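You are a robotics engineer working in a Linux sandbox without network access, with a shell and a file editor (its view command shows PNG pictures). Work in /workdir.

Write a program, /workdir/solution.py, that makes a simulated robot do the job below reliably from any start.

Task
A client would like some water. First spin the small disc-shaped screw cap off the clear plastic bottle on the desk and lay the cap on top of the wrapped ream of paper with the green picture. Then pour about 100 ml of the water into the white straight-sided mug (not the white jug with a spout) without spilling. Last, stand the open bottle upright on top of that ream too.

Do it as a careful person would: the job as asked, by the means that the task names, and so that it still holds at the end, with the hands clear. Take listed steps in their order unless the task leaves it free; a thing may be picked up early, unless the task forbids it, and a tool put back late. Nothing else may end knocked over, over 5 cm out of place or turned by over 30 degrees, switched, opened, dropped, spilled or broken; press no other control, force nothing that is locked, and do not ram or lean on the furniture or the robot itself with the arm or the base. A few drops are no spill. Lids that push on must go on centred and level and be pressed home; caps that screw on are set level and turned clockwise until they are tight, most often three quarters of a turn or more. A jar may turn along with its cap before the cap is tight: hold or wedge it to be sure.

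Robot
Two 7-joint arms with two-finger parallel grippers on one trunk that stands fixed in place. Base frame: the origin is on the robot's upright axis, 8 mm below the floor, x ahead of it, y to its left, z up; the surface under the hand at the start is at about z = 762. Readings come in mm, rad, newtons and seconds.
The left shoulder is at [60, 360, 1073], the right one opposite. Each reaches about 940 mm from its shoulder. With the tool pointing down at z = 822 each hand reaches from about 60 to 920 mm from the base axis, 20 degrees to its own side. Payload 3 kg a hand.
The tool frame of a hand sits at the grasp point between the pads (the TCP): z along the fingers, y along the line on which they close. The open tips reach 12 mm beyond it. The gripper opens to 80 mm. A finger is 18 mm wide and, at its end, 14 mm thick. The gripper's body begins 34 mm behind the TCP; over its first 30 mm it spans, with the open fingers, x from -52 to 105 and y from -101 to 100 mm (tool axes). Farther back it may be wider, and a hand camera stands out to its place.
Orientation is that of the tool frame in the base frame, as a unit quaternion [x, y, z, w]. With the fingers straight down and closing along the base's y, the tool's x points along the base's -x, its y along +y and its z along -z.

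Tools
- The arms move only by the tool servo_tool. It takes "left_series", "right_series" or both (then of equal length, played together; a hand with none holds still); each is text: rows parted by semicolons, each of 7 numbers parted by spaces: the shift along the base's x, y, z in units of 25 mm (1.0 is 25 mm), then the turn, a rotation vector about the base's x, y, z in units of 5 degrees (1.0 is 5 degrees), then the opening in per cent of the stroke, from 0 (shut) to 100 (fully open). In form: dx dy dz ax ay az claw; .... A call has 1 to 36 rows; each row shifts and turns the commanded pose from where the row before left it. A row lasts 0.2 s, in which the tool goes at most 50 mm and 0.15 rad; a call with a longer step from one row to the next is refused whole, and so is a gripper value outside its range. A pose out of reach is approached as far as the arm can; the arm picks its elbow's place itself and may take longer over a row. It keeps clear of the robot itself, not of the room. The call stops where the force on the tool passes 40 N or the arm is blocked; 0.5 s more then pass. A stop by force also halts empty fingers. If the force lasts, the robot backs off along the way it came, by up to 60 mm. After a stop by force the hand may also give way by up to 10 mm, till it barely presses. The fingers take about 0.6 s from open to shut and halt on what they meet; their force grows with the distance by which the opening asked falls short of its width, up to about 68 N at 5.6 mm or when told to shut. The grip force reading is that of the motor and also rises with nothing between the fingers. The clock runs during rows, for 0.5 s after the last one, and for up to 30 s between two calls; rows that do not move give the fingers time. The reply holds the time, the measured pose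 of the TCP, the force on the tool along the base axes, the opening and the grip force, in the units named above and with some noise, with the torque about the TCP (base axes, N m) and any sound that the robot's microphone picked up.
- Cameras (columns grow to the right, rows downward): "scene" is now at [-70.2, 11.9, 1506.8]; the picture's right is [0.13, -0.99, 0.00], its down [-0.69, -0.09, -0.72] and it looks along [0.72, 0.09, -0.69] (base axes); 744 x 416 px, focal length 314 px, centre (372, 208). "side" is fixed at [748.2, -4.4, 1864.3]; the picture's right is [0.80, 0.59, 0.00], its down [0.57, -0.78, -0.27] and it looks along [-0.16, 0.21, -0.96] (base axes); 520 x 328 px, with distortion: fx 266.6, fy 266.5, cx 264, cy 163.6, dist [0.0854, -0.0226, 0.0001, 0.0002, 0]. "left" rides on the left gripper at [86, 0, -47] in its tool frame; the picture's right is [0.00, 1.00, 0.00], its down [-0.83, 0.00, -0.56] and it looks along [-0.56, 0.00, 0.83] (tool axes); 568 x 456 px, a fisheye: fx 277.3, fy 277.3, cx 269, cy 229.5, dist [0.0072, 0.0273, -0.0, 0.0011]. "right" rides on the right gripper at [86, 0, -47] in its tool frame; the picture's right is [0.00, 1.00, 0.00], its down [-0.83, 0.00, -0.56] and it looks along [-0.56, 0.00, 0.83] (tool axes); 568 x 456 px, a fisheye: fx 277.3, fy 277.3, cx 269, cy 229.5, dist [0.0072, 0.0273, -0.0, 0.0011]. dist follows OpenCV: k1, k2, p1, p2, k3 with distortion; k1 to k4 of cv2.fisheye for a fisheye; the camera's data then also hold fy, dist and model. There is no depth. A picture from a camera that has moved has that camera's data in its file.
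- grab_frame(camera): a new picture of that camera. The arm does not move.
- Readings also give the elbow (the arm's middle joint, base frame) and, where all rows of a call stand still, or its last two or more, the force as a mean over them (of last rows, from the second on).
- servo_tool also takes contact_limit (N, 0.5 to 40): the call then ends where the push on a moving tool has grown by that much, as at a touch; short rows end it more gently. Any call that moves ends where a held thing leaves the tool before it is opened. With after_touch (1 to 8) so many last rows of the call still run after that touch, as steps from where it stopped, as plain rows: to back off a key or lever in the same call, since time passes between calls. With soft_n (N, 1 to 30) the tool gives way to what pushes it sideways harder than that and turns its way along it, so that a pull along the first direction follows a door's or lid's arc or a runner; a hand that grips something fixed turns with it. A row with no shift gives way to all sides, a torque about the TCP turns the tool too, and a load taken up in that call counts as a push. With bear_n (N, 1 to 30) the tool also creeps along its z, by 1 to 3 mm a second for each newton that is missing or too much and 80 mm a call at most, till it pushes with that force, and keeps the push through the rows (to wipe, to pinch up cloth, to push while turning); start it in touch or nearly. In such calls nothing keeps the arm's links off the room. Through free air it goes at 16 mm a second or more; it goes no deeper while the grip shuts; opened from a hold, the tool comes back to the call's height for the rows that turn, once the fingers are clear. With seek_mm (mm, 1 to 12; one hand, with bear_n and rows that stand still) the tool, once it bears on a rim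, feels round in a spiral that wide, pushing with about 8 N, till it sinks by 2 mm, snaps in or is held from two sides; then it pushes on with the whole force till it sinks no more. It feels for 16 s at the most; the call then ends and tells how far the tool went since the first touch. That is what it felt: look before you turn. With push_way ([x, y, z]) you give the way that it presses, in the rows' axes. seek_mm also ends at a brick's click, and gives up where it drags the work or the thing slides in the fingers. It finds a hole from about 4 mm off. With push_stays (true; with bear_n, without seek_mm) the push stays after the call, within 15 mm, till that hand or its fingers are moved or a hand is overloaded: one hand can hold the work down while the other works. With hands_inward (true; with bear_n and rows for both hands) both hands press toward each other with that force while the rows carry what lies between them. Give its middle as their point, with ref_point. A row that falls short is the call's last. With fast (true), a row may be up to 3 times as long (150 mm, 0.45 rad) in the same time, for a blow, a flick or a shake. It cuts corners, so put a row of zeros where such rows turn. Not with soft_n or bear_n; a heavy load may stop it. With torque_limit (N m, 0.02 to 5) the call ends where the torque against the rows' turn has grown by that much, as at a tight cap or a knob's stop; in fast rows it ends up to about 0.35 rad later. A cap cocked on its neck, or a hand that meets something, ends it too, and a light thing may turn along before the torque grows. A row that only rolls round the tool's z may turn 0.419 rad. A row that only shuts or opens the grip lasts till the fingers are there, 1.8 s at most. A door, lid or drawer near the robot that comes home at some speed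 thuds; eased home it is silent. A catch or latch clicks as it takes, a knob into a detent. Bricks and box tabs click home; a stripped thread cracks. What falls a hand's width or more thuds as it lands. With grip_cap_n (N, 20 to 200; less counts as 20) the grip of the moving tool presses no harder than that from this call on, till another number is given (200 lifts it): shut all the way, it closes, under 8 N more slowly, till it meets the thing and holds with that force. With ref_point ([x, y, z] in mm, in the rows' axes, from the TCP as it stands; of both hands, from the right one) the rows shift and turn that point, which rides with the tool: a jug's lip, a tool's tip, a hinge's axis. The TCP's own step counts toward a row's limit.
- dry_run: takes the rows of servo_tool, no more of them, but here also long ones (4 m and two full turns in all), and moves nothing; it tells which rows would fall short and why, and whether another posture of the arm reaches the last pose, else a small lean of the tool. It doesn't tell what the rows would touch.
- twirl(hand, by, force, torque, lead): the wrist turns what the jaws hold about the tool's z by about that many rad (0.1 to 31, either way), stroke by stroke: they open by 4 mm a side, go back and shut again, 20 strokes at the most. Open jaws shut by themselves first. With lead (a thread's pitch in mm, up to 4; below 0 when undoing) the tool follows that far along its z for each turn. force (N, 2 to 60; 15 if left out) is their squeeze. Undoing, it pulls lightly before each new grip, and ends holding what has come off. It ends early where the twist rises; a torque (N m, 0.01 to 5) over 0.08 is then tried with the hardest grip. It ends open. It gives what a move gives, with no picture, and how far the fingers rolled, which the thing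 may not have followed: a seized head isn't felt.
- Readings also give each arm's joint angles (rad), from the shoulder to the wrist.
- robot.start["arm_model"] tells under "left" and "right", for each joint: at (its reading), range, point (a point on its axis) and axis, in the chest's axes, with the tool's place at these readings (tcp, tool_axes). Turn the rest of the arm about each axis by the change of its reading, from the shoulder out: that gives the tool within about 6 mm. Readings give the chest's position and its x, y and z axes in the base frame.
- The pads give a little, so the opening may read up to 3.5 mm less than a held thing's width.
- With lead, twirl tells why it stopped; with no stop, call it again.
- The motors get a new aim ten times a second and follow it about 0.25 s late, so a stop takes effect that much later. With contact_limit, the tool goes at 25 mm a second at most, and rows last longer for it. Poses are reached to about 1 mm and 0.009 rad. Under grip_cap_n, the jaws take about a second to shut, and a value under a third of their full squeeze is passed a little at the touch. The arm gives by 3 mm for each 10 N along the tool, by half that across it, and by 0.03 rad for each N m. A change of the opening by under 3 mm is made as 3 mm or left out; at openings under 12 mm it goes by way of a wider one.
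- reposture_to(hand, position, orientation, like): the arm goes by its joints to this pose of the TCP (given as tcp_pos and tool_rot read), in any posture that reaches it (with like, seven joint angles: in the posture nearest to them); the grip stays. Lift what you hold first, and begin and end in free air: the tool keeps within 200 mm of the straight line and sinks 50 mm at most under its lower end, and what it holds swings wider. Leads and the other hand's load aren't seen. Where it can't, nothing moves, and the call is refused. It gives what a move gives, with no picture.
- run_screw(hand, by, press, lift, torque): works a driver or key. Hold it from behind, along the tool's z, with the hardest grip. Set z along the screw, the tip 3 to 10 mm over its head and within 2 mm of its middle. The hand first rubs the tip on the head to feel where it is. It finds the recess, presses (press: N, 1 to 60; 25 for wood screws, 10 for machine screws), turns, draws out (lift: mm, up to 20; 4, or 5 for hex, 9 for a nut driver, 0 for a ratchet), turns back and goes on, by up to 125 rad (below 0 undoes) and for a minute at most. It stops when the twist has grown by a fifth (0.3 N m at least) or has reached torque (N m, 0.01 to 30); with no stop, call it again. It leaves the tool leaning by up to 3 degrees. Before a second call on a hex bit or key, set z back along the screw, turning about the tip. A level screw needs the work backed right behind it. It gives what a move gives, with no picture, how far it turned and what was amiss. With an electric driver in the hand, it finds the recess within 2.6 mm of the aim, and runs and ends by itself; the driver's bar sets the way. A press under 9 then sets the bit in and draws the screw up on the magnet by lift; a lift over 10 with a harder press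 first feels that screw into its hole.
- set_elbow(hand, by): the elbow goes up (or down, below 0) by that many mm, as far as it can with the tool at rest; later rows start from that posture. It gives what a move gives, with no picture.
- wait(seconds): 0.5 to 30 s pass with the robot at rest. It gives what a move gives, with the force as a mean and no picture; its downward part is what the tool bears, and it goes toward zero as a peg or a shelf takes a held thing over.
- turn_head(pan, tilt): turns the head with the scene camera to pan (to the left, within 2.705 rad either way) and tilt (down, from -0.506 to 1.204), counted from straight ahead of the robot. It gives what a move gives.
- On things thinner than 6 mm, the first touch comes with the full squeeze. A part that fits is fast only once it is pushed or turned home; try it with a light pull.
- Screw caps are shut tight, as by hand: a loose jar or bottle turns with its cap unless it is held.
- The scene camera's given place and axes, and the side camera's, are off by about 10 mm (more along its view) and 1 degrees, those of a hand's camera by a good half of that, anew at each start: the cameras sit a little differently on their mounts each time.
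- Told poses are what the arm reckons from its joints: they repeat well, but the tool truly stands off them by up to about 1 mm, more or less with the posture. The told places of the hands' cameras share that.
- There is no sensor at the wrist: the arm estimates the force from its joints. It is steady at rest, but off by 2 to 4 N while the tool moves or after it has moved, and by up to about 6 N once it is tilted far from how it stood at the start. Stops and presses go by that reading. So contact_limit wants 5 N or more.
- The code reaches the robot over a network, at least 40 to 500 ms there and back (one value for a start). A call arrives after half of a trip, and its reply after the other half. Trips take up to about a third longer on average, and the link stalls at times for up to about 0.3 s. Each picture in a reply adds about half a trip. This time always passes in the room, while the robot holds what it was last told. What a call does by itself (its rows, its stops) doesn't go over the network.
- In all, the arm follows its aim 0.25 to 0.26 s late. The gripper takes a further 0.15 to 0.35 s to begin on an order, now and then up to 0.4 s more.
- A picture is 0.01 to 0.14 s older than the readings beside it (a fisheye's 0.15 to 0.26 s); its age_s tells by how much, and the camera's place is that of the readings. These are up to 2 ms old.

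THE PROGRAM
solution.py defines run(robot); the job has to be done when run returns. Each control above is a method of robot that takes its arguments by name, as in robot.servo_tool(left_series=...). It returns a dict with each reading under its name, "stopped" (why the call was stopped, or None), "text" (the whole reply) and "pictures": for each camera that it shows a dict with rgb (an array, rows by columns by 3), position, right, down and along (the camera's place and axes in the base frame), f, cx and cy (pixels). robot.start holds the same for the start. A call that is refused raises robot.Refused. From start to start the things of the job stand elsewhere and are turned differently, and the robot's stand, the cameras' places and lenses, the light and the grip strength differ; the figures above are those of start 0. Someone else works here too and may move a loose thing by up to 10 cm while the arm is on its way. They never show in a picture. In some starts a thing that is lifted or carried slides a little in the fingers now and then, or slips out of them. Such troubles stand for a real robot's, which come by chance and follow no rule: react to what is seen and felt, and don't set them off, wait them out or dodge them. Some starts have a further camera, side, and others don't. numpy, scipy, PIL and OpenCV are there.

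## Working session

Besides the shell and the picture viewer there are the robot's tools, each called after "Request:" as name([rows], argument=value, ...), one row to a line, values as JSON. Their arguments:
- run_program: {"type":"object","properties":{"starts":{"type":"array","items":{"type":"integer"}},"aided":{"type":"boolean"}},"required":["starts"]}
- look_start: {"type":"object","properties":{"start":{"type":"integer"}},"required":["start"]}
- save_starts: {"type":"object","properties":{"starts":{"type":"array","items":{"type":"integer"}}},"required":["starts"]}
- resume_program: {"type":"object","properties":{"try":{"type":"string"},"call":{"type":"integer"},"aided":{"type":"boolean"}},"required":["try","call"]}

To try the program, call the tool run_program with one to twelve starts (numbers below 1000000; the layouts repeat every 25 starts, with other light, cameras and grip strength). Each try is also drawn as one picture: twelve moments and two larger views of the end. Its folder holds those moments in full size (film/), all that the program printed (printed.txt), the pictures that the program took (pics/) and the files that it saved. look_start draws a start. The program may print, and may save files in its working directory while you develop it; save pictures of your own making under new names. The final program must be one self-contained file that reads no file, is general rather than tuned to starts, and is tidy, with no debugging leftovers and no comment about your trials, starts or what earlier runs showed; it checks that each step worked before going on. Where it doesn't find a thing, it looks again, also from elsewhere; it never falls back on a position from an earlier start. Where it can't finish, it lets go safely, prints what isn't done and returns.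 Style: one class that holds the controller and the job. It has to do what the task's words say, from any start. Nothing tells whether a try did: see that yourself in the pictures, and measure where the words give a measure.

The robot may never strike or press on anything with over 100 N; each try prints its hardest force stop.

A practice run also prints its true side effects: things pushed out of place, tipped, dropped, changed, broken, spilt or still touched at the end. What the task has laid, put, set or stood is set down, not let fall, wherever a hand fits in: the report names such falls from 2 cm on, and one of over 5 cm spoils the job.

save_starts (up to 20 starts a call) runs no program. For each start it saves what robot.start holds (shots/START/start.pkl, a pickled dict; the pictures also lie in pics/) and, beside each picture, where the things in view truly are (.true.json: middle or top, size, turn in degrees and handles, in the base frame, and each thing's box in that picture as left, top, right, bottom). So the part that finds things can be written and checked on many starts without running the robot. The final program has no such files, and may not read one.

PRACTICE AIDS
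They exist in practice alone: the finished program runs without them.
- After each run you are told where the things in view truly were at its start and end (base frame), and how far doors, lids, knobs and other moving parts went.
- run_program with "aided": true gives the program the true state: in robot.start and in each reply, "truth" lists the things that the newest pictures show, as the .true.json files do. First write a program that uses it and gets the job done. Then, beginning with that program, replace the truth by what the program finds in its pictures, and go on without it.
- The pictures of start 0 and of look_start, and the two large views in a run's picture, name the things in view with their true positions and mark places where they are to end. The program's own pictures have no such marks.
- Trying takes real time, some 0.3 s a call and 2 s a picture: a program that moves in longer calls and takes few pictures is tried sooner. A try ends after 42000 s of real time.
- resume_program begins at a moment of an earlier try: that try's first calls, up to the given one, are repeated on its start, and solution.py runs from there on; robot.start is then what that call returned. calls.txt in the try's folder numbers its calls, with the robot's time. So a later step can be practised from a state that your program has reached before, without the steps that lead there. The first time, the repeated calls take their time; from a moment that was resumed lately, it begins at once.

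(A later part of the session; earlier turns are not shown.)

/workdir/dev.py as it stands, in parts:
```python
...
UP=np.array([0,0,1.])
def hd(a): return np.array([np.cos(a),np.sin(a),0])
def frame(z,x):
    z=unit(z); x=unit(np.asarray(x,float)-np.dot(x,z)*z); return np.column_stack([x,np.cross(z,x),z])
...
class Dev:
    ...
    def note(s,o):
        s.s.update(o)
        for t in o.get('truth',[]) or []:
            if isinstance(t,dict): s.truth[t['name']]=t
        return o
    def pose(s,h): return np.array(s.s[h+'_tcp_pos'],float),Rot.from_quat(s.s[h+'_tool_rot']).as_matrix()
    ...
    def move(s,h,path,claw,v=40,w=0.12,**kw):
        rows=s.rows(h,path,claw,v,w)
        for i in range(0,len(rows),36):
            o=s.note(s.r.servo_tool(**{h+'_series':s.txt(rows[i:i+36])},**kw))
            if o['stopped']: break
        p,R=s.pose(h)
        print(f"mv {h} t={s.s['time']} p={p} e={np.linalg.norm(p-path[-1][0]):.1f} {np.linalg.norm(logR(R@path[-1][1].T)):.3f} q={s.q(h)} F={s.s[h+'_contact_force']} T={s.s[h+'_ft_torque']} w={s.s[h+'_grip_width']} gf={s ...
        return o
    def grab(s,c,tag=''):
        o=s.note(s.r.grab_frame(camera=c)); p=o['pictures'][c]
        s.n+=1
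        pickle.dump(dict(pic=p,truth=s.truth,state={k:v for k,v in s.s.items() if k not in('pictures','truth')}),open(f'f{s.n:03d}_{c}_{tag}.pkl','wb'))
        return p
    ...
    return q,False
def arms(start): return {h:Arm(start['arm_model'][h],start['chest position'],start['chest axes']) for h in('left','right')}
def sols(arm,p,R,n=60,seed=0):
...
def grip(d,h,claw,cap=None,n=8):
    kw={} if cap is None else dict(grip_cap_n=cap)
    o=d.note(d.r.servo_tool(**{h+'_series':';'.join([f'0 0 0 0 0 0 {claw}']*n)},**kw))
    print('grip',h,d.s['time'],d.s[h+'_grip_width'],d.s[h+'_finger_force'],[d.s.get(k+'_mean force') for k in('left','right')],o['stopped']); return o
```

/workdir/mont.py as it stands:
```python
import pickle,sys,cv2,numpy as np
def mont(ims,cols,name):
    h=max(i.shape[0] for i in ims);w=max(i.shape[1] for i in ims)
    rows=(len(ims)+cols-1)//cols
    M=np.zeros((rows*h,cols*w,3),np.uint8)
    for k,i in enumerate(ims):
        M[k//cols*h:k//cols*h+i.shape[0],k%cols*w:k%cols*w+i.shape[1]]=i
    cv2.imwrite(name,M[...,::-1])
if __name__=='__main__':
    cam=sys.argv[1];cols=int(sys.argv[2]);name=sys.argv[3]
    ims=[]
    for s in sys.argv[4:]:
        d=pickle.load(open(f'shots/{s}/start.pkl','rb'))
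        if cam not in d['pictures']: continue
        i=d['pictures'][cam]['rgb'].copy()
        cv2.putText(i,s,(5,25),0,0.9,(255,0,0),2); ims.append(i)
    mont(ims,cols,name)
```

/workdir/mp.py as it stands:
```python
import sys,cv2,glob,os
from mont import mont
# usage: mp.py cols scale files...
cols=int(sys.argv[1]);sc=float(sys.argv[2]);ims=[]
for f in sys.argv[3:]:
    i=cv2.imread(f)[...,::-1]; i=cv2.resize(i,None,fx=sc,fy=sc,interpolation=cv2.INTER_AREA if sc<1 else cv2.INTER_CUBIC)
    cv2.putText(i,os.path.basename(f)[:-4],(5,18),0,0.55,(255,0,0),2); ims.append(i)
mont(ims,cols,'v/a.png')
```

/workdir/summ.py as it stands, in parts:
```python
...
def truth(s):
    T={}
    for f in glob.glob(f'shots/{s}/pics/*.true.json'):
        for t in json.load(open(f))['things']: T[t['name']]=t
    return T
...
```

View /workdir/v/a.png

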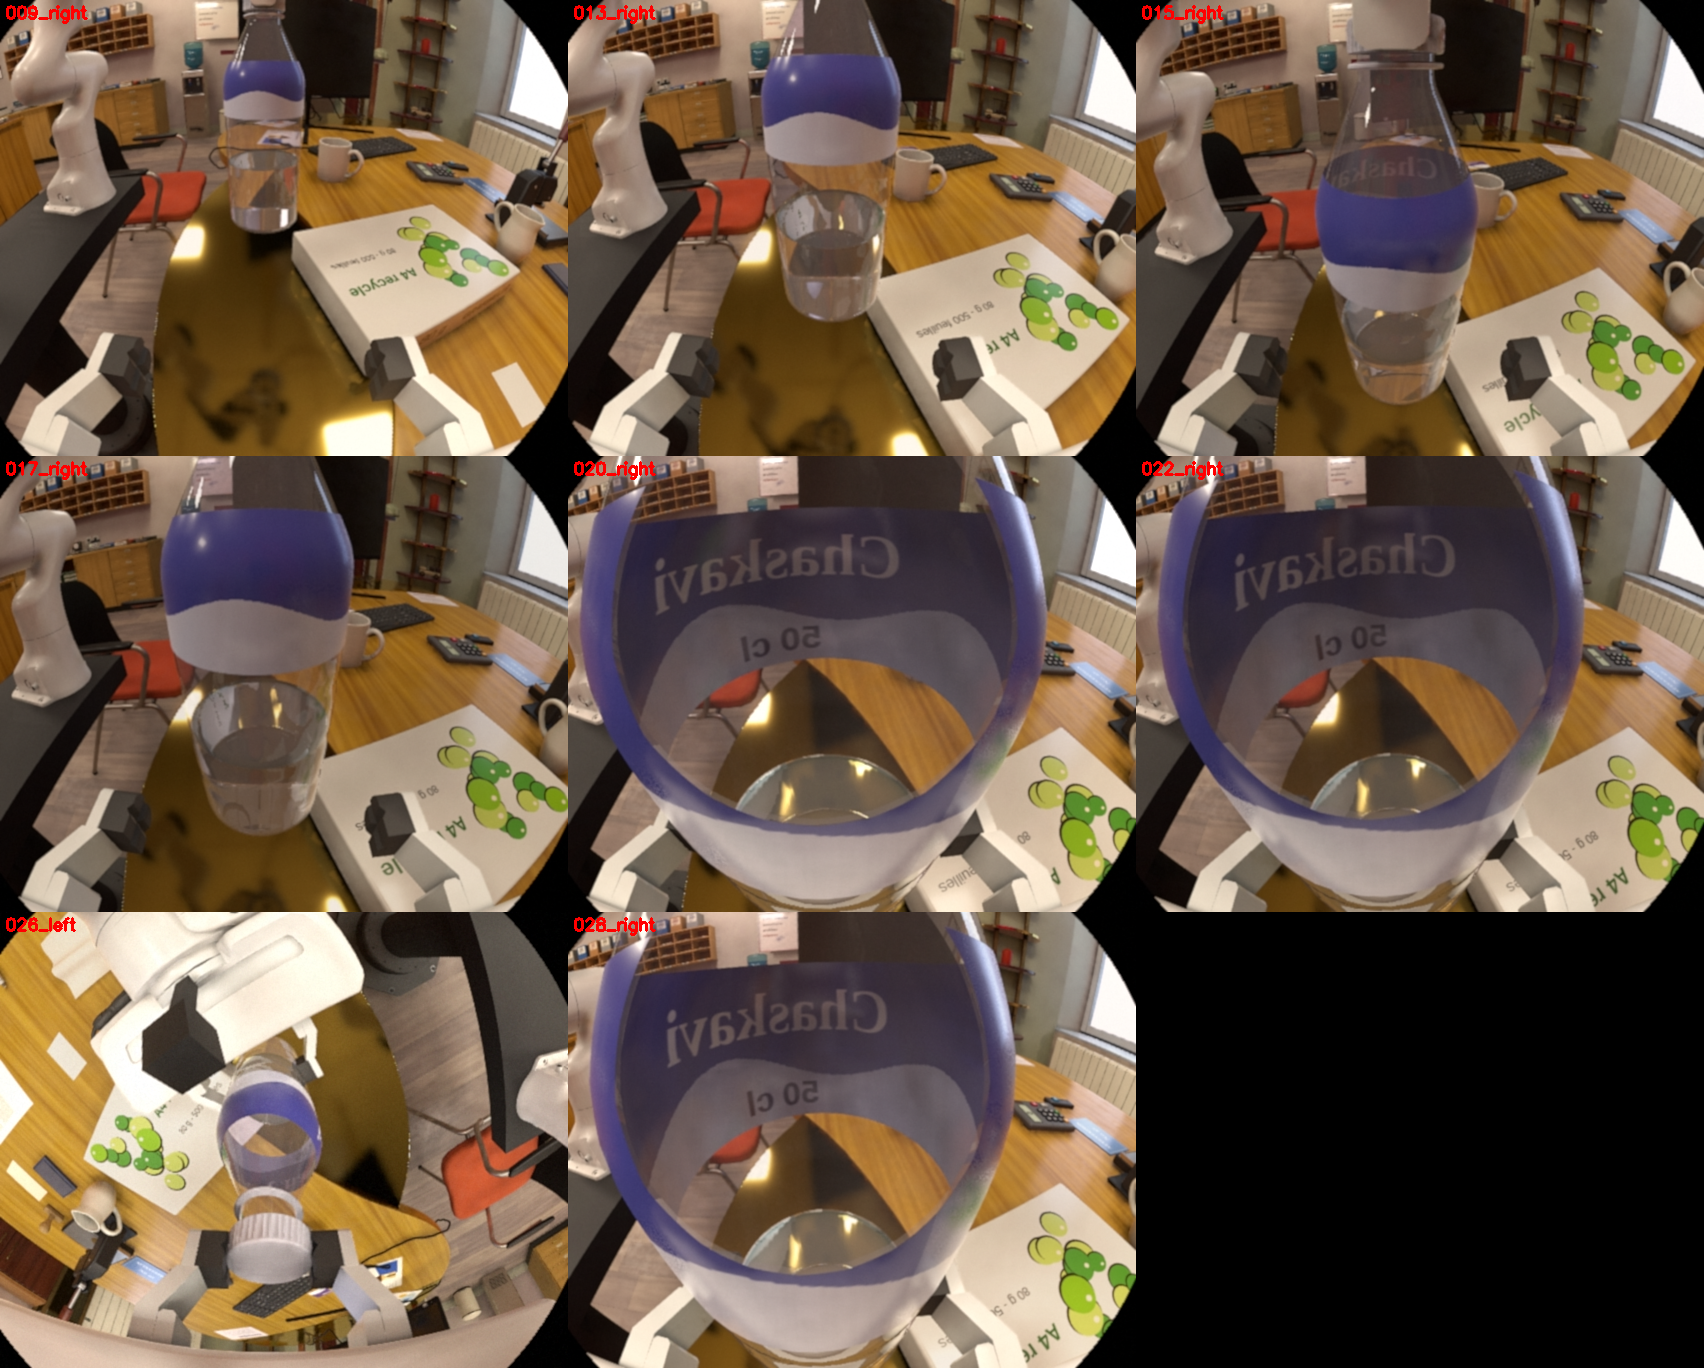

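```bash
cd /workdir; cat >> dev.py <<'E'
def project(pic,P):
    P=np.asarray(P,float)-pic['position']; x,y,z=P@pic['right'],P@pic['down'],P@pic['along']
    if pic.get('model')=='fisheye':
        r=np.hypot(x,y)+1e-9; t=np.arctan2(r,z); k=pic['dist']; t2=t*t
        s=t*(1+t2*(k[0]+t2*(k[1]+t2*(k[2]+t2*k[3]))))/r
        return np.stack([pic['cx']+pic['f']*x*s,pic['cy']+pic['fy']*y*s],-1)
    x,y=x/z,y/z
    if 'dist' in pic:
        k=pic['dist'];r2=x*x+y*y;s=1+k[0]*r2+k[1]*r2*r2;x,y=x*s,y*s
    return np.stack([pic['cx']+pic['f']*x,pic['cy']+pic.get('fy',pic['f'])*y],-1)
def sample(pic,P,img=None,off=0.0):
    uv=project(pic,P).astype(np.float32)-off
    return cv2.remap(pic['rgb'] if img is None else img,uv[...,0],uv[...,1],cv2.INTER_CUBIC)
def L(f): return pickle.load(open(f,'rb'))
E
cat > t2.py <<'E'
from dev import *; import glob; from mont import mont
ims=[]
for f in sorted(glob.glob('runs/005_start0/f*right*'))[:4]:
    pic=L(f)['pic']; c=np.array([540.7,1,898])
    Z,X=np.mgrid[215:-10:-0.25,-45:45:0.25]
    i=sample(pic,c+np.stack([X,0*X,Z],-1))
    for z in range(0,210,10): cv2.line(i,(0,(215-z)*4),(20,(215-z)*4),(0,255,0)); cv2.putText(i,str(z),(20,(215-z)*4),0,.35,(0,255,0))
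    for x in range(-40,41,10): cv2.line(i,((x+45)*4,880),((x+45)*4,900),(0,255,0))
    ims.append(i);print(pic['position']-c)
mont(ims,4,'v/a.png')
E
python3 t2.py
```

```text
[   0.3 -248.7  147.5]
[  -0.7 -148.2  145.7]
[  -0.4 -108.2  187. ]
[   1.7 -108.7  146.6]
```

View /workdir/v/a.png

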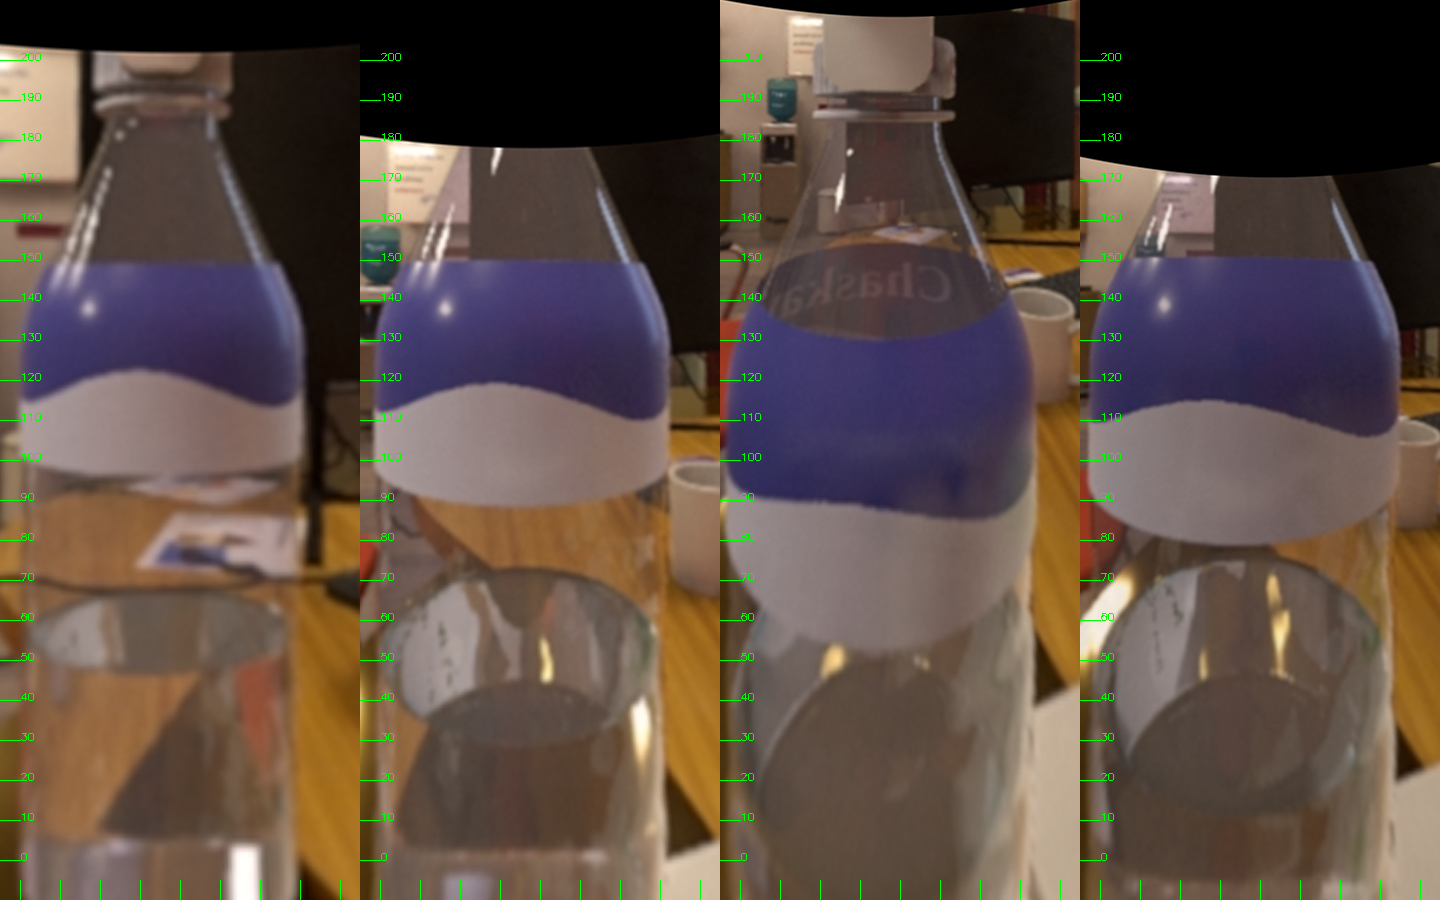

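```bash
cd /workdir; tail -5 runs/005_start0/calls.txt; cat > solution.py <<'E'
import sys; sys.path.insert(0,'/workdir')
from dev import *
def pitch(az,t): return frame(hd(np.radians(az))*np.cos(np.radians(t))-UP*np.sin(np.radians(t)),hd(np.radians(az))*np.sin(np.radians(t))+UP*np.cos(np.radians(t)))
def run(robot):
    d=Dev(robot); z0=768
    st=np.array([540,1,z0+130.]); RR=frame([0,1,0],UP)
    p,R=d.pose('left')
    d.move('left',[(p+[0,0,40],R)],0,v=10)
    D=pitch(-90,90)
    d.move('left',[(p+[150,60,40],D),([700,80,820+12+25],D)],0)
    d.grab('left')
    d.move('left',[([700,80,820+12-8],D)],0,v=2,contact_limit=6)
    d.grab('left')
    grip(d,'left',100,n=3)
    d.move('left',[([700,80,920],D)],100); d.grab('left')
    RL=pitch(-90,0)
    d.move('left',[([660,170,1050],D),(st+[0,120,110],RL)],100); d.grab('left')
    d.move('left',[(st+[0,4,110],RL)],100,v=15); d.grab('left')
    grip(d,'left',0,30); d.grab('scene')
    grip(d,'right',100,n=3)
    d.move('right',[(st+[0,-150,60],RR)],100,v=15); d.grab('right'); d.grab('left')
    m=np.array([723,394,863.])
    def P(t,h,az=-30):
        R=pitch(az,t); return m+UP*h-12*hd(np.radians(az))-R@[88,0,4+13],R
    d.move('left',[(st+[0,150,150],pitch(-70,30)),P(55,110)],0,v=20,w=.06); d.grab('left')
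    d.move('left',[P(70,60)],0,v=10,w=.04); d.grab('left')
    d.move('right',[([560,50,1080],pitch(70,20)),([620,200,1030],pitch(60,25))],100); d.grab('right'); d.grab('scene')
    for t in (74,77,79,81,83,85,87,89):
        d.move('left',[P(t,30)],0,v=10,w=.02)
        print(t,[robot.wait(seconds=1.5)['left_mean force'][2] for k in range(5)],robot.wait(seconds=.5)['text'].split('\n')[20:])
        d.grab('left',t);d.grab('right',t)
    d.grab('scene');d.grab('side')
    d.move('left',[P(70,40),P(55,110)],0,v=10,w=.04); d.grab('left');d.grab('right')
    print(d.truth)
E
```

```text
19 30.5 s grab_frame
20 64.8 s twirl
21 64.9 s grab_frame
22 65.1 s grab_frame
23 65.3 s grab_frame
```

Request:
resume_program(try="runs/005_start0", call=23, aided=true)

```text
start 0: the program ran to its end; ended at 221 s after 102 calls; force stops 0; side effects: water bottle is still touched; picture: runs/006_start0/film.png
truly, at the start (base frame, mm): water bottle middle [542.0, 417.0, 867.0], turned -157.0 degrees; paper ream middle [757.0, 35.0, 794.0], turned -161.0 degrees; mug middle [723.0, 394.0, 815.0], turned -36.0 degrees; lid middle [542.0, 417.0, 963.0], turned -157.0 degrees; computer monitor power key middle [490.0, 731.0, 918.0], slid to -0.0 (shut 0.0, open 2.0)
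truly, at the end (base frame, mm): water bottle middle [660.0, 430.0, 909.0], turned -93.0 degrees; paper ream middle [757.0, 35.0, 794.0], turned -161.0 degrees; mug middle [730.0, 392.0, 815.0], turned -38.0 degrees; lid middle [700.0, 80.0, 826.0], turned -67.0 degrees; keyboard middle [893.0, 656.0, 781.0], turned 30.0 degrees; parking card middle [782.0, 746.0, 768.0], turned 15.0 degrees; home buying leaflet middle [599.0, 783.0, 768.0], its own corners [[545.0, 899.0, 768.0], [508.0, 693.0, 768.0], [653.0, 666.0, 768.0], [690.0, 873.0, 768.0]], 100% lying open; fee adding machine one key middle [1041.0, 421.0, 791.0], slid to -0.0 (shut 0.0, open 2.0); fee adding machine two key middle [1042.0, 442.0, 791.0], slid to -0.0 (shut 0.0, open 2.0); fee adding machine three key middle [1043.0, 463.0, 791.0], slid to -0.0 (shut 0.0, open 2.0); fee adding machine middle [1047.0, 460.0, 778.0], turned 87.0 degrees; fee adding machine reset key middle [1049.0, 498.0, 791.0], slid to -0.0 (shut 0.0, open 2.0); fee adding machine four key middle [1060.0, 421.0, 791.0], slid to -0.0 (shut 0.0, open 2.0); fee adding machine five key middle [1061.0, 441.0, 791.0], slid to -0.0 (shut 0.0, open 2.0); fee adding machine six key middle [1063.0, 462.0, 791.0], slid to -0.0 (shut 0.0, open 2.0)
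truly, parts that move: computer monitor power key slides from 0 (shut) to 2 (open) mm: -0 at the start, -0 to -0 on the way, -0 at the end; fee adding machine reset key slides from 0 (shut) to 2 (open) mm: -0 at the start, -0 to -0 on the way, -0 at the end; fee adding machine one key slides from 0 (shut) to 2 (open) mm: -0 at the start, -0 to -0 on the way, -0 at the end; fee adding machine two key slides from 0 (shut) to 2 (open) mm: -0 at the start, -0 to -0 on the way, -0 at the end; fee adding machine three key slides from 0 (shut) to 2 (open) mm: -0 at the start, -0 to -0 on the way, -0 at the end; fee adding machine four key slides from 0 (shut) to 2 (open) mm: -0 at the start, -0 to -0 on the way, -0 at the end; fee adding machine five key slides from 0 (shut) to 2 (open) mm: -0 at the start, -0 to -0 on the way, -0 at the end; fee adding machine six key slides from 0 (shut) to 2 (open) mm: -0 at the start, -0 to -0 on the way, -0 at the end
'yaw': 30.0, 'tilt': 0, 'foot_top_z': [768.0, 794.0]}, 'parking card': {'name': 'parking card', 'centre': [782.0, 746.0, 768.0], 'size': [86.0, 54.0, 1.0], 'yaw': 15.0, 'tilt': 0, 'foot_top_z': [768.0, 769.0]}, 'home buying leaflet': {'name': 'home buying leaflet', 'centre': [599.0, 783.0, 768.0], 'corners': [[690.0, 873.0, 768.0], [545.0, 899.0, 768.0], [508.0, 693.0, 768.0], [653.0, 666.0, 768.0]], 'top_z': 769.0, 'own_corners': [[545.0, 899.0, 768.0], [508.0, 693.0, 768.0], [653.0, 666.0, 768.0], [690.0, 873.0, 768.0]], 'lies_open': 1.0}, 'fee adding machine': {'name': 'fee adding machine', 'centre': [1047.0, 460.0, 778.0], 'size': [130.0, 150.0, 20.0], 'yaw': 87.0, 'tilt': 0, 'foot_top_z': [768.0, 788.0]}, 'fee adding machine reset key': {'name': 'fee adding machine reset key', 'centre': [1049.0, 498.0, 791.0], 'handles':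 [[1049.0, 498.0, 793.0]], 'moves': 'slides', 'axis': [0.0, 0.0, -1.0], 'now': -0.0, 'shut_open': [0.0, 2.0]}, 'fee adding machine one key': {'name': 'fee adding machine one key', 'centre': [1041.0, 421.0, 791.0], 'handles': [[1041.0, 421.0, 793.0]], 'moves': 'slides', 'axis': [0.0, 0.0, -1.0], 'now': -0.0, 'shut_open': [0.0, 2.0]}, 'fee adding machine two key': {'name': 'fee adding machine two key', 'centre': [1042.0, 442.0, 791.0], 'handles': [[1042.0, 442.0, 793.0]], 'moves': 'slides', 'axis': [0.0, 0.0, -1.0], 'now': -0.0, 'shut_open': [0.0, 2.0]}, 'fee adding machine three key': {'name': 'fee adding machine three key', 'centre': [1043.0, 463.0, 791.0], 'handles': [[1043.0, 463.0, 793.0]], 'moves': 'slides', 'axis': [0.0, 0.0, -1.0], 'now': -0.0, 'shut_open': [0.0, 2.0]}, 'fee adding machine four key': {'name': 'fee adding machine four key', 'centre': [1060.0, 421.0, 791.0], 'handles': [[1060.0, 421.0, 793.0]], 'moves': 'slides', 'axis': [0.0, 0.0, -1.0], 'now': -0.0, 'shut_open': [0.0, 2.0]}, 'fee adding machine five key': {'name': 'fee adding machine five key', 'centre': [1061.0, 441.0, 791.0], 'handles': [[1061.0, 441.0, 793.0]], 'moves': 'slides', 'axis': [0.0, 0.0, -1.0], 'now': -0.0, 'shut_open': [0.0, 2.0]}, 'keyboard lead': {'name': 'keyboard lead', 'centre': [528.0, 848.0, 761.0], 'corners': [[750.0, 1063.0, 791.0], [416.0, 1037.0, 770.0], [336.0, 705.0, 722.0], [692.0, 626.0, 777.0]], 'top_z': 923.0}, 'fee adding machine six key': {'name': 'fee adding machine six key', 'centre': [1063.0, 462.0, 791.0], 'handles': [[1063.0, 462.0, 793.0]], 'moves': 'slides', 'axis': [0.0, 0.0, -1.0], 'now': -0.0, 'shut_open': [0.0, 2.0]}}
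```

```bash
cd /workdir; head -n -1 runs/006_start0/printed.txt | sed 's/\[.chest.*764\].//' | cut -c1-230; python3 mp.py 4 0.75 $(ls runs/006_start0/pics/*{right,left}.png | grep -v 000_ | sort | tail -20)
```

```text
mv left t=66.9 p=[ 540.1    1.7 1147.8] e=0.5 0.000 q=[ 0.394  0.12   0.258  1.724 -0.024  1.3    1.703] F=[0.5, 0.8, 0.6] T=[-0.1, -0.02, -0.03] w=30.4 gf=39.8 stop=None
mv left t=70.2 p=[699.7  80.8 856.8] e=0.9 0.005 q=[ 0.374  0.71   0.045  1.592 -0.045  0.836  2.011] F=[-0.1, -0.6, 1.1] T=[0.0, -0.11, 0.03] w=30.4 gf=39.5 stop=None
mv left t=74.2 p=[700.   79.8 832.1] e=8.1 0.005 q=[ 0.407  0.754  0.007  1.585 -0.01   0.799  1.991] F=[-0.7, -0.8, 2.0] T=[0.0, -0.14, 0.17] w=30.4 gf=39.2 stop=stopped in row 16 (left hand): the force on the tool changed by as 
grip left 76.3 79.4 0.0 [[-0.7, -0.99, 1.34], [-4.61, -3.07, -0.16]] None
mv left t=77.6 p=[700.4  80.3 920.5] e=0.7 0.008 q=[ 0.41   0.614  0.003  1.576 -0.005  0.948  1.979] F=[-0.5, 0.8, 0.6] T=[-0.02, -0.16, 0.0] w=79.4 gf=0.0 stop=None
mv left t=82.3 p=[ 539.4  120.7 1008.4] e=0.8 0.008 q=[0.005 0.246 0.072 2.327 1.627 1.525 0.569] F=[1.3, 3.0, -0.1] T=[0.41, 0.44, -0.07] w=79.4 gf=0.0 stop=None
mv left t=84.8 p=[ 540.2    5.  1006.7] e=1.3 0.006 q=[0.143 0.305 0.195 2.238 1.812 1.34  0.571] F=[-2.3, 2.2, -0.7] T=[0.36, 0.4, 0.41] w=79.4 gf=0.1 stop=None
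grip left 89.1 55.0 25.8 [[-2.79, 1.72, 0.03], [-3.64, -1.11, -0.72]] None
grip right 91.0 80.1 0.1 [[-2.71, 2.05, 0.31], [-3.65, -1.26, -1.95]] None
mv right t=93.7 p=[ 540.2 -148.4  957.9] e=0.6 0.000 q=[ 0.316  0.38  -0.318  2.3    1.642  1.663  0.485] F=[-3.7, -1.4, -1.3] T=[0.47, -0.45, -0.17] w=80.1 gf=0.1 stop=None
mv left t=100.4 p=[642.7 442.4 936.6] e=1.8 0.006 q=[-0.086  0.213 -0.052  2.264  1.183  0.398  1.421] F=[-1.5, -0.3, -2.0] T=[0.02, -0.07, 0.03] w=55.2 gf=28.2 stop=None
mv left t=102.6 p=[635.  444.2 908.1] e=1.2 0.005 q=[ 0.047  0.269 -0.192  2.253  0.665  0.428  1.906] F=[-1.0, -0.1, -2.1] T=[0.01, -0.11, 0.1] w=55.2 gf=28.6 stop=None
mv right t=105.7 p=[ 619.3  198.8 1030.8] e=1.6 0.002 q=[ 0.855  0.572 -0.035  1.552  2.065  0.237  0.99 ] F=[-1.0, -0.5, -0.1] T=[-0.08, -0.17, 0.18] w=80.1 gf=0.0 stop=None
mv left t=108.3 p=[636.6 443.5 889.6] e=4.8 0.004 q=[ 0.082  0.319 -0.222  2.227  0.583  0.436  1.983] F=[-0.2, -1.9, 9.7] T=[-0.21, -0.02, 0.04] w=52.4 gf=26.1 stop=None
74 [9.35, 9.36, 9.31, 9.28, 9.24] ]
mv left t=121.9 p=[635.9 445.4 890.9] e=1.5 0.005 q=[ 0.119  0.325 -0.269  2.21   0.494  0.485  2.07 ] F=[1.9, -2.1, 8.1] T=[-0.05, -0.21, -0.01] w=52.1 gf=25.4 stop=None
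77 [9.09, 9.04, 8.96, 8.9, 8.88] ]
mv left t=135.3 p=[635.3 444.2 891.3] e=1.7 0.010 q=[ 0.264  0.344 -0.412  2.194  0.496  0.527  2.079] F=[3.1, -1.3, 5.8] T=[0.03, -0.09, -0.03] w=52.1 gf=26.5 stop=None
79 [5.96, 5.94, 5.9, 5.87, 5.84] ]
mv left t=148.7 p=[633.6 445.9 892.7] e=3.8 0.006 q=[ 0.389  0.367 -0.546  2.176  0.52   0.586  2.077] F=[1.3, 0.4, 0.1] T=[0.08, -0.06, 0.0] w=52.4 gf=26.9 stop=None
81 [0.23, 0.28, 0.29, 0.27, 0.26] ]
mv left t=162.1 p=[634.4 444.5 898.9] e=0.8 0.011 q=[ 0.503  0.391 -0.665  2.152  0.545  0.649  2.073] F=[-0.7, -0.3, -1.4] T=[-0.1, -0.08, -0.11] w=52.1 gf=24.7 stop=None
83 [-1.26, -1.18, -1.16, -1.16, -1.16] ]
mv left t=176.6 p=[635.7 445.3 902.5] e=0.8 0.009 q=[ 0.634  0.442 -0.801  2.126  0.567  0.705  2.075] F=[0.0, 0.5, -2.5] T=[-0.09, -0.06, -0.01] w=51.7 gf=26.1 stop=None
85 [-2.35, -2.32, -2.27, -2.25, -2.23] ]
mv left t=190.0 p=[635.3 443.8 904.8] e=0.9 0.006 q=[ 0.689  0.471 -0.864  2.107  0.581  0.756  2.075] F=[-1.0, 1.2, -0.9] T=[-0.12, -0.16, 0.0] w=51.7 gf=25.2 stop=None
87 [-0.87, -0.86, -0.86, -0.84, -0.85] ]
mv left t=203.7 p=[635.9 443.1 908.4] e=1.1 0.003 q=[ 0.754  0.518 -0.939  2.075  0.593  0.822  2.077] F=[-0.2, 0.1, -1.1] T=[-0.02, -0.13, 0.09] w=51.7 gf=26.0 stop=None
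89 [-1.32, -1.32, -1.3, -1.28, -1.25] ]
mv left t=220.3 p=[641.7 441.8 935.9] e=1.0 0.003 q=[ 0.55   0.281 -0.717  2.25   1.346  0.538  1.358] F=[-0.7, 0.0, -1.0] T=[0.13, 0.15, -0.14] w=51.3 gf=25.2 stop=None
```

View /workdir/v/a.png

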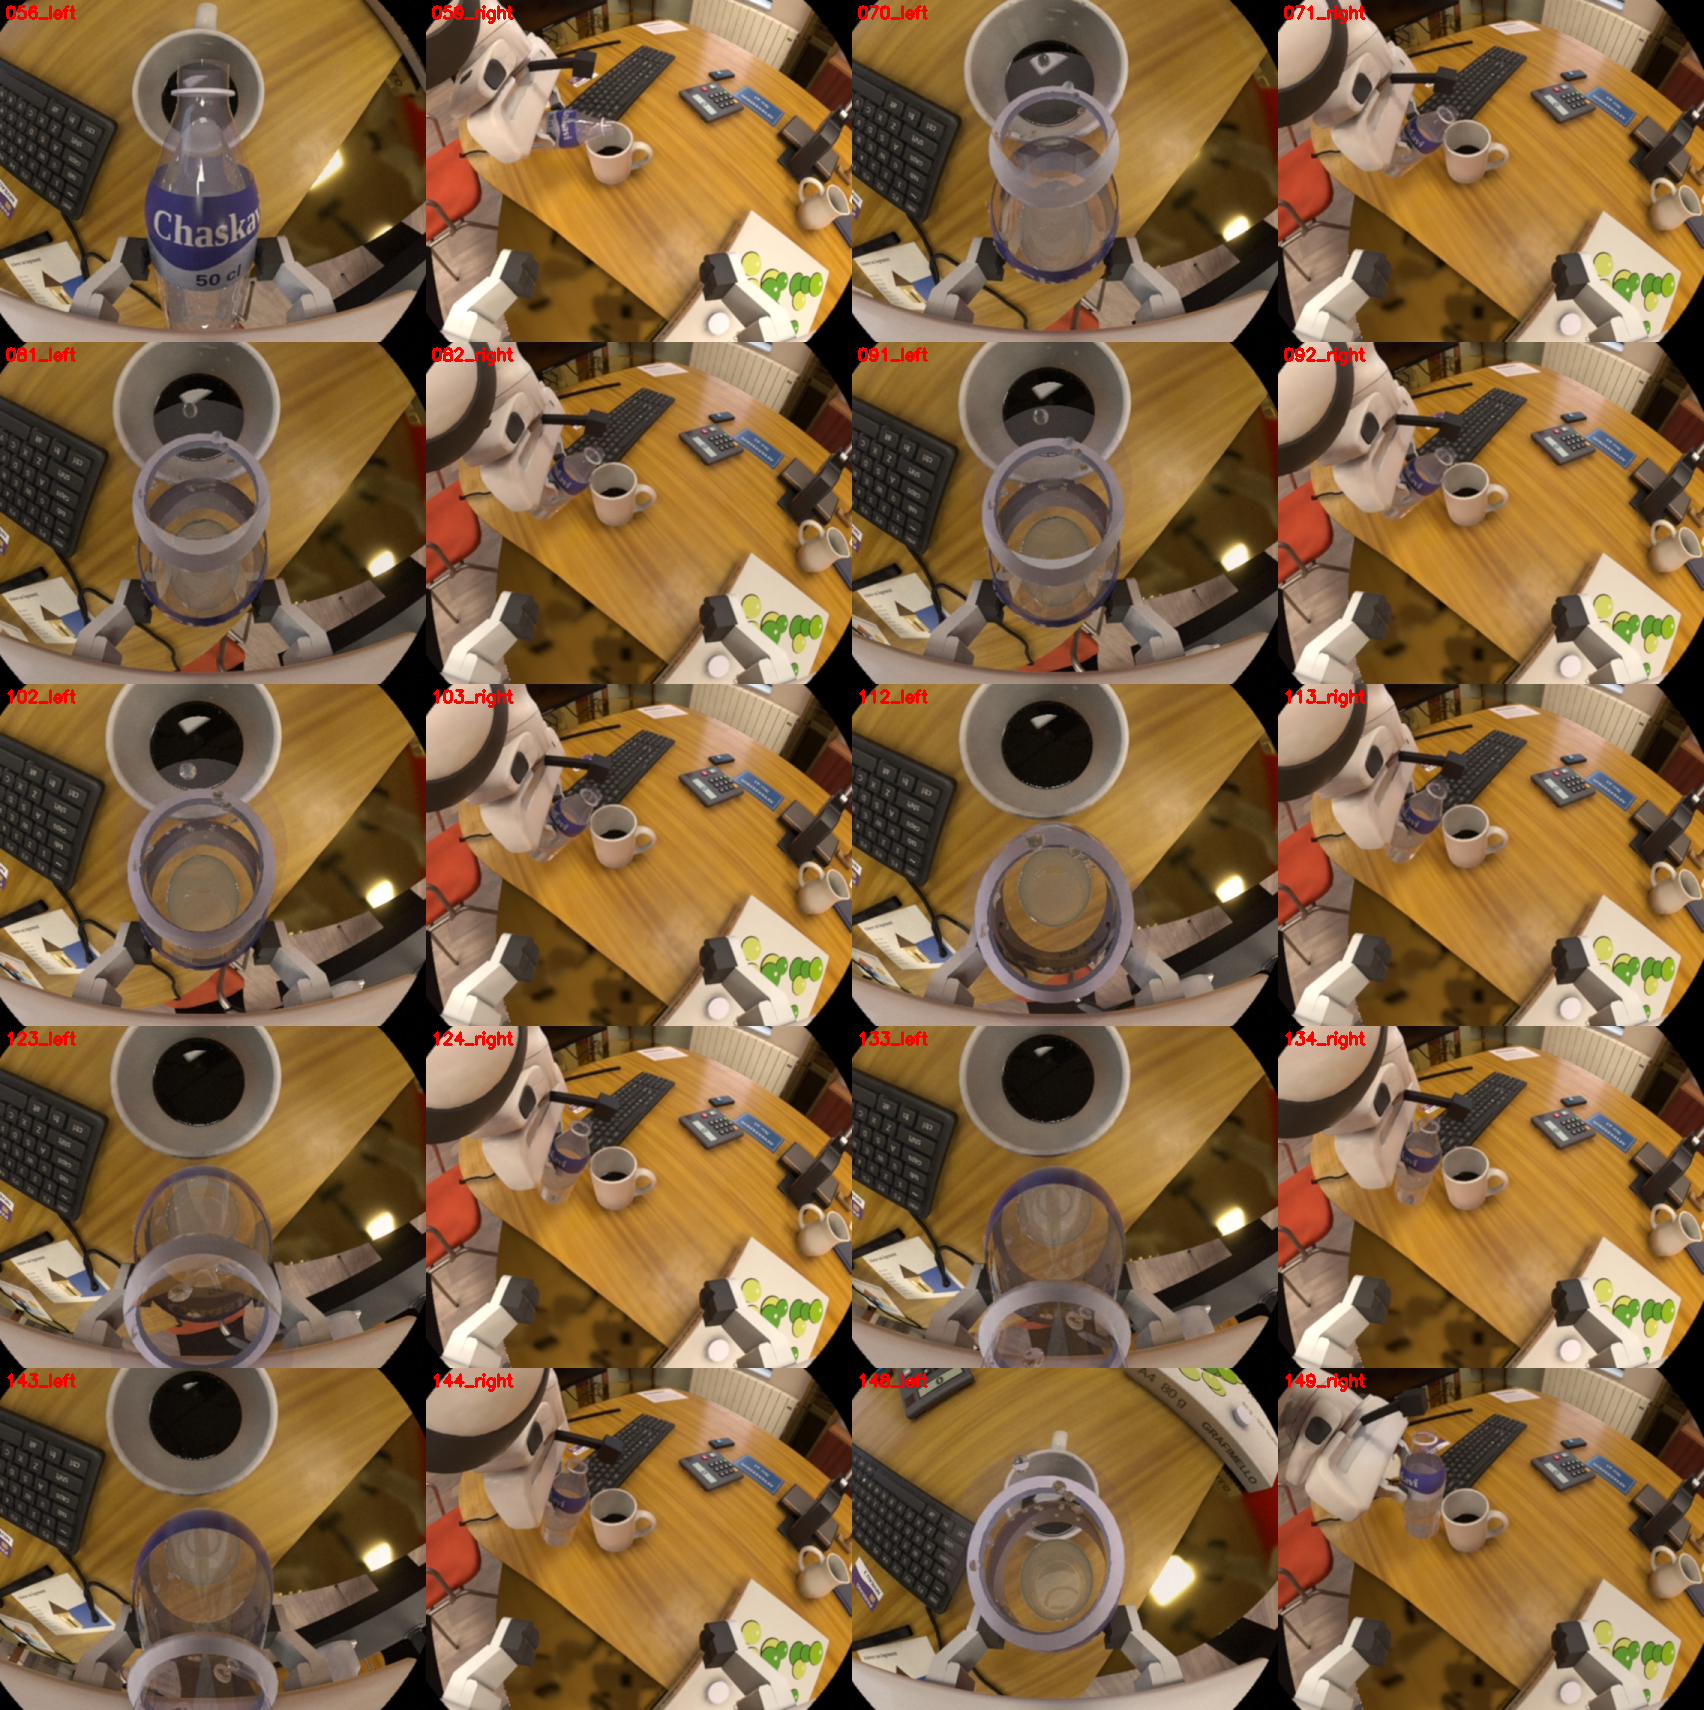

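```bash
cd /workdir; python3 mp.py 4 0.7 $(ls runs/006_start0/pics/*{right,left}.png | grep -v 000_ | sort | head -n -20 | tail -8); python3 -c "
from dev import *; import glob
for f in sorted(glob.glob('runs/006_start0/f*.pkl'))[:16]:
    d=L(f); t=d['truth'].get('water bottle'); print(f[-20:],d['state']['left_tcp_pos'],t and (t['centre'],t['tilt'],t['yaw'],t['foot_top_z']))
print(t,d['truth']['mug'])
"
```

```text
tart0/f001_left_.pkl [699.7, 80.8, 856.8] ([539.0, -6.0, 996.0], 9, -160.0, [891.0, 1100.0])
tart0/f002_left_.pkl [700.0, 79.8, 832.1] ([540.0, -12.0, 993.0], 17, -165.0, [886.0, 1100.0])
tart0/f003_left_.pkl [700.4, 80.3, 920.5] ([540.0, -12.0, 993.0], 17, -165.0, [886.0, 1100.0])
tart0/f004_left_.pkl [539.4, 120.7, 1008.4] ([540.0, -12.0, 993.0], 17, -165.0, [886.0, 1100.0])
tart0/f005_left_.pkl [540.2, 5.0, 1006.7] ([540.0, -12.0, 993.0], 17, -165.0, [886.0, 1100.0])
art0/f006_scene_.pkl [540.1, 5.0, 1007.1] ([540.0, -12.0, 993.0], 17, -165.0, [886.0, 1100.0])
art0/f007_right_.pkl [540.1, 5.1, 1006.5] ([540.0, -12.0, 992.0], 17, -165.0, [886.0, 1099.0])
tart0/f008_left_.pkl [540.1, 5.1, 1006.5] ([540.0, -12.0, 992.0], 17, -165.0, [885.0, 1099.0])
tart0/f009_left_.pkl [642.7, 442.4, 936.6] ([641.0, 443.0, 914.0], 72, -116.0, [844.0, 984.0])
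tart0/f010_left_.pkl [635.0, 444.2, 908.1] ([629.0, 448.0, 887.0], 87, -120.0, [841.0, 934.0])
art0/f011_right_.pkl [634.9, 443.9, 908.8] ([628.0, 449.0, 888.0], 87, -120.0, [841.0, 934.0])
art0/f012_scene_.pkl [634.9, 443.9, 908.8] ([629.0, 448.0, 888.0], 87, -120.0, [841.0, 934.0])
rt0/f013_left_74.pkl [636.6, 443.5, 889.6] ([640.0, 442.0, 858.0], 45, -102.0, [757.0, 959.0])
t0/f014_right_74.pkl [636.6, 443.5, 889.6] ([640.0, 442.0, 858.0], 45, -102.0, [757.0, 959.0])
rt0/f015_left_77.pkl [635.9, 445.4, 890.9] ([639.0, 443.0, 859.0], 45, -101.0, [757.0, 960.0])
t0/f016_right_77.pkl [635.9, 445.4, 890.9] ([639.0, 443.0, 859.0], 45, -101.0, [757.0, 960.0])
{'name': 'water bottle', 'centre': [639.0, 443.0, 859.0], 'size': [66.0, 66.0, 198.0], 'yaw': -101.0, 'tilt': 45, 'foot_top_z': [757.0, 960.0]} {'name': 'mug', 'centre': [730.0, 392.0, 815.0], 'size': [116.0, 78.0, 95.0], 'yaw': -38.0, 'tilt': 0, 'foot_top_z': [768.0, 863.0], 'handles': [[772.0, 358.0, 823.0]]}
```

View /workdir/v/a.png

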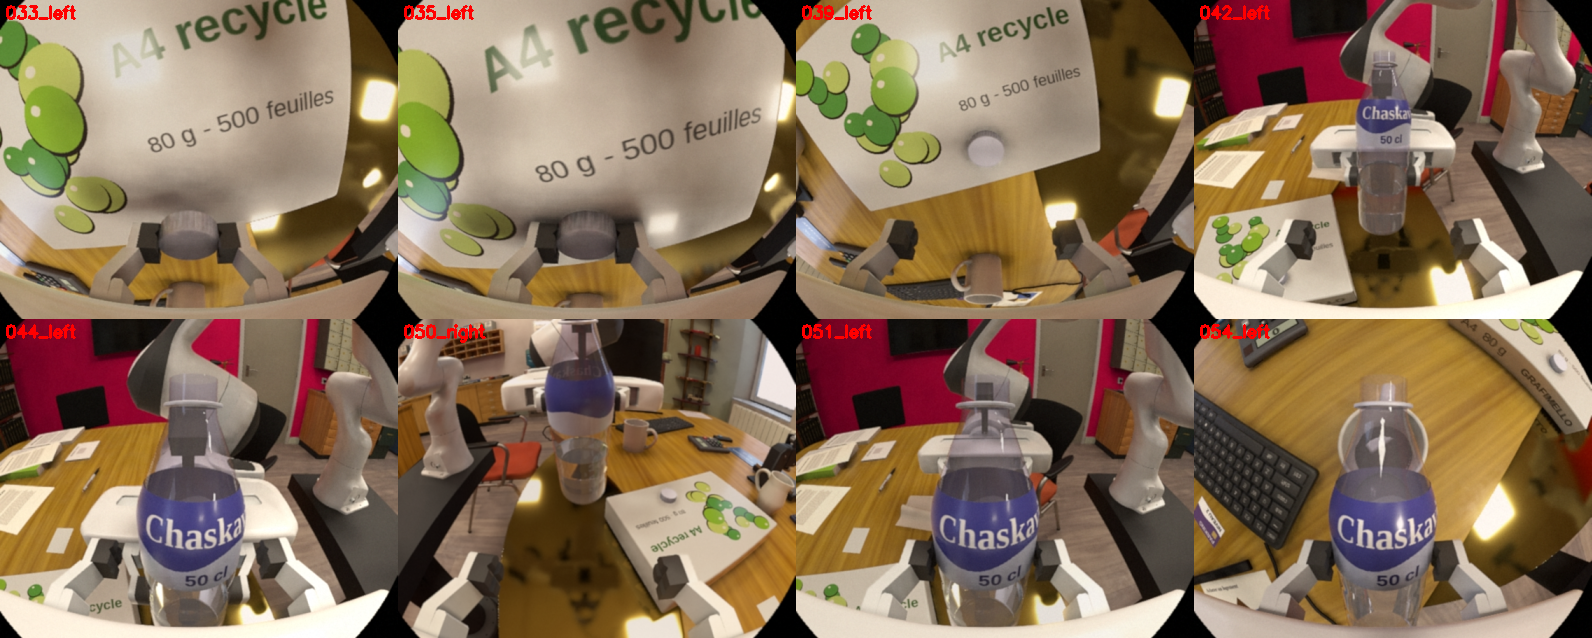

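```bash
cd /workdir; cat >> dev.py <<'E'
def pitch(az,t): return frame(hd(np.radians(az))*np.cos(np.radians(t))-UP*np.sin(np.radians(t)),hd(np.radians(az))*np.sin(np.radians(t))+UP*np.cos(np.radians(t)))
def startno():
    import os; return int(os.getcwd().split('start')[-1])
E
cat > solution.py <<'E'
import sys; sys.path.insert(0,'/workdir')
from dev import *
def run(robot):
    d=Dev(robot); n=startno(); log=open('log.txt','w')
    def rep(tag):
        t=d.truth['water bottle']; print(tag,d.s['time'],t['centre'],t['tilt'],t['yaw'],'L',d.s['left_grip_width'],d.s['left_finger_force'],'R',d.s['right_grip_width'],d.s['right_finger_force'],d.s['stopped'],file=log,flush=True)
    z0=d.truth['mug']['foot_top_z'][0]
    D=frame(-UP,[-1,0,0])
    st=np.array([540,0,z0+130.])
    RR=frame([0,1,0],UP)
    rep('start')
    d.move('right',[([540,-250,1130],frame(-UP,[0,1,0]))],100)
    d.move('right',[(st+[0,-200,60],RR)],100)
    b=np.array(d.truth['lid']['centre'])
    d.move('left',[(b+[0,0,100],D)],100); d.grab('left'); rep('above')
    b=np.array(d.truth['lid']['centre'])
    d.move('left',[(b+[0,0,40],D)],100); d.grab('left')
    d.move('left',[(b+[0,0,6],D)],100)
    grip(d,'left',0,40); rep('grip')
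    d.move('left',[(b+[0,0,136],D)],0,v=25); rep('lift')
    d.move('left',[(st+[0,0,201],D)],0,v=25); rep('st')
    d.note(robot.wait(seconds=10)); rep('w')
    h=[60,100][n%2]; f=[30,45,68][n//2%3]
    d.move('right',[(st+[0,-120,20],RR)],100);d.grab('right')
    d.move('right',[(st+[0,-100,h],RR)],100);d.grab('right')
    d.move('right',[(st+[0,-3,h],RR)],100,v=10)
    grip(d,'right',0,f); rep(f'side {h} {f}')
    o=d.note(robot.twirl(hand='left',by=-15,force=30,torque=1.5,lead=-3)); rep('twirl %s'%o['fingers rolled'])
    p,R=d.pose('left')
    d.move('left',[(p+[0,0,40],R)],0,v=10); rep('up')
    d.move('left',[(p+[0,300,40],R)],0); rep('away')
    for k in range(3): d.note(robot.wait(seconds=5)); rep('w')
    d.move('right',[(st+[0,-3,h],pitch(90,45))],0,w=0.05); rep('45')
    for k in range(3): d.note(robot.wait(seconds=5)); rep('w')
    d.move('right',[(st+[0,-3,h],pitch(90,0))],0,w=0.05); rep('0')
    print('\n'*3000)
E
```

```text
(no output)
```

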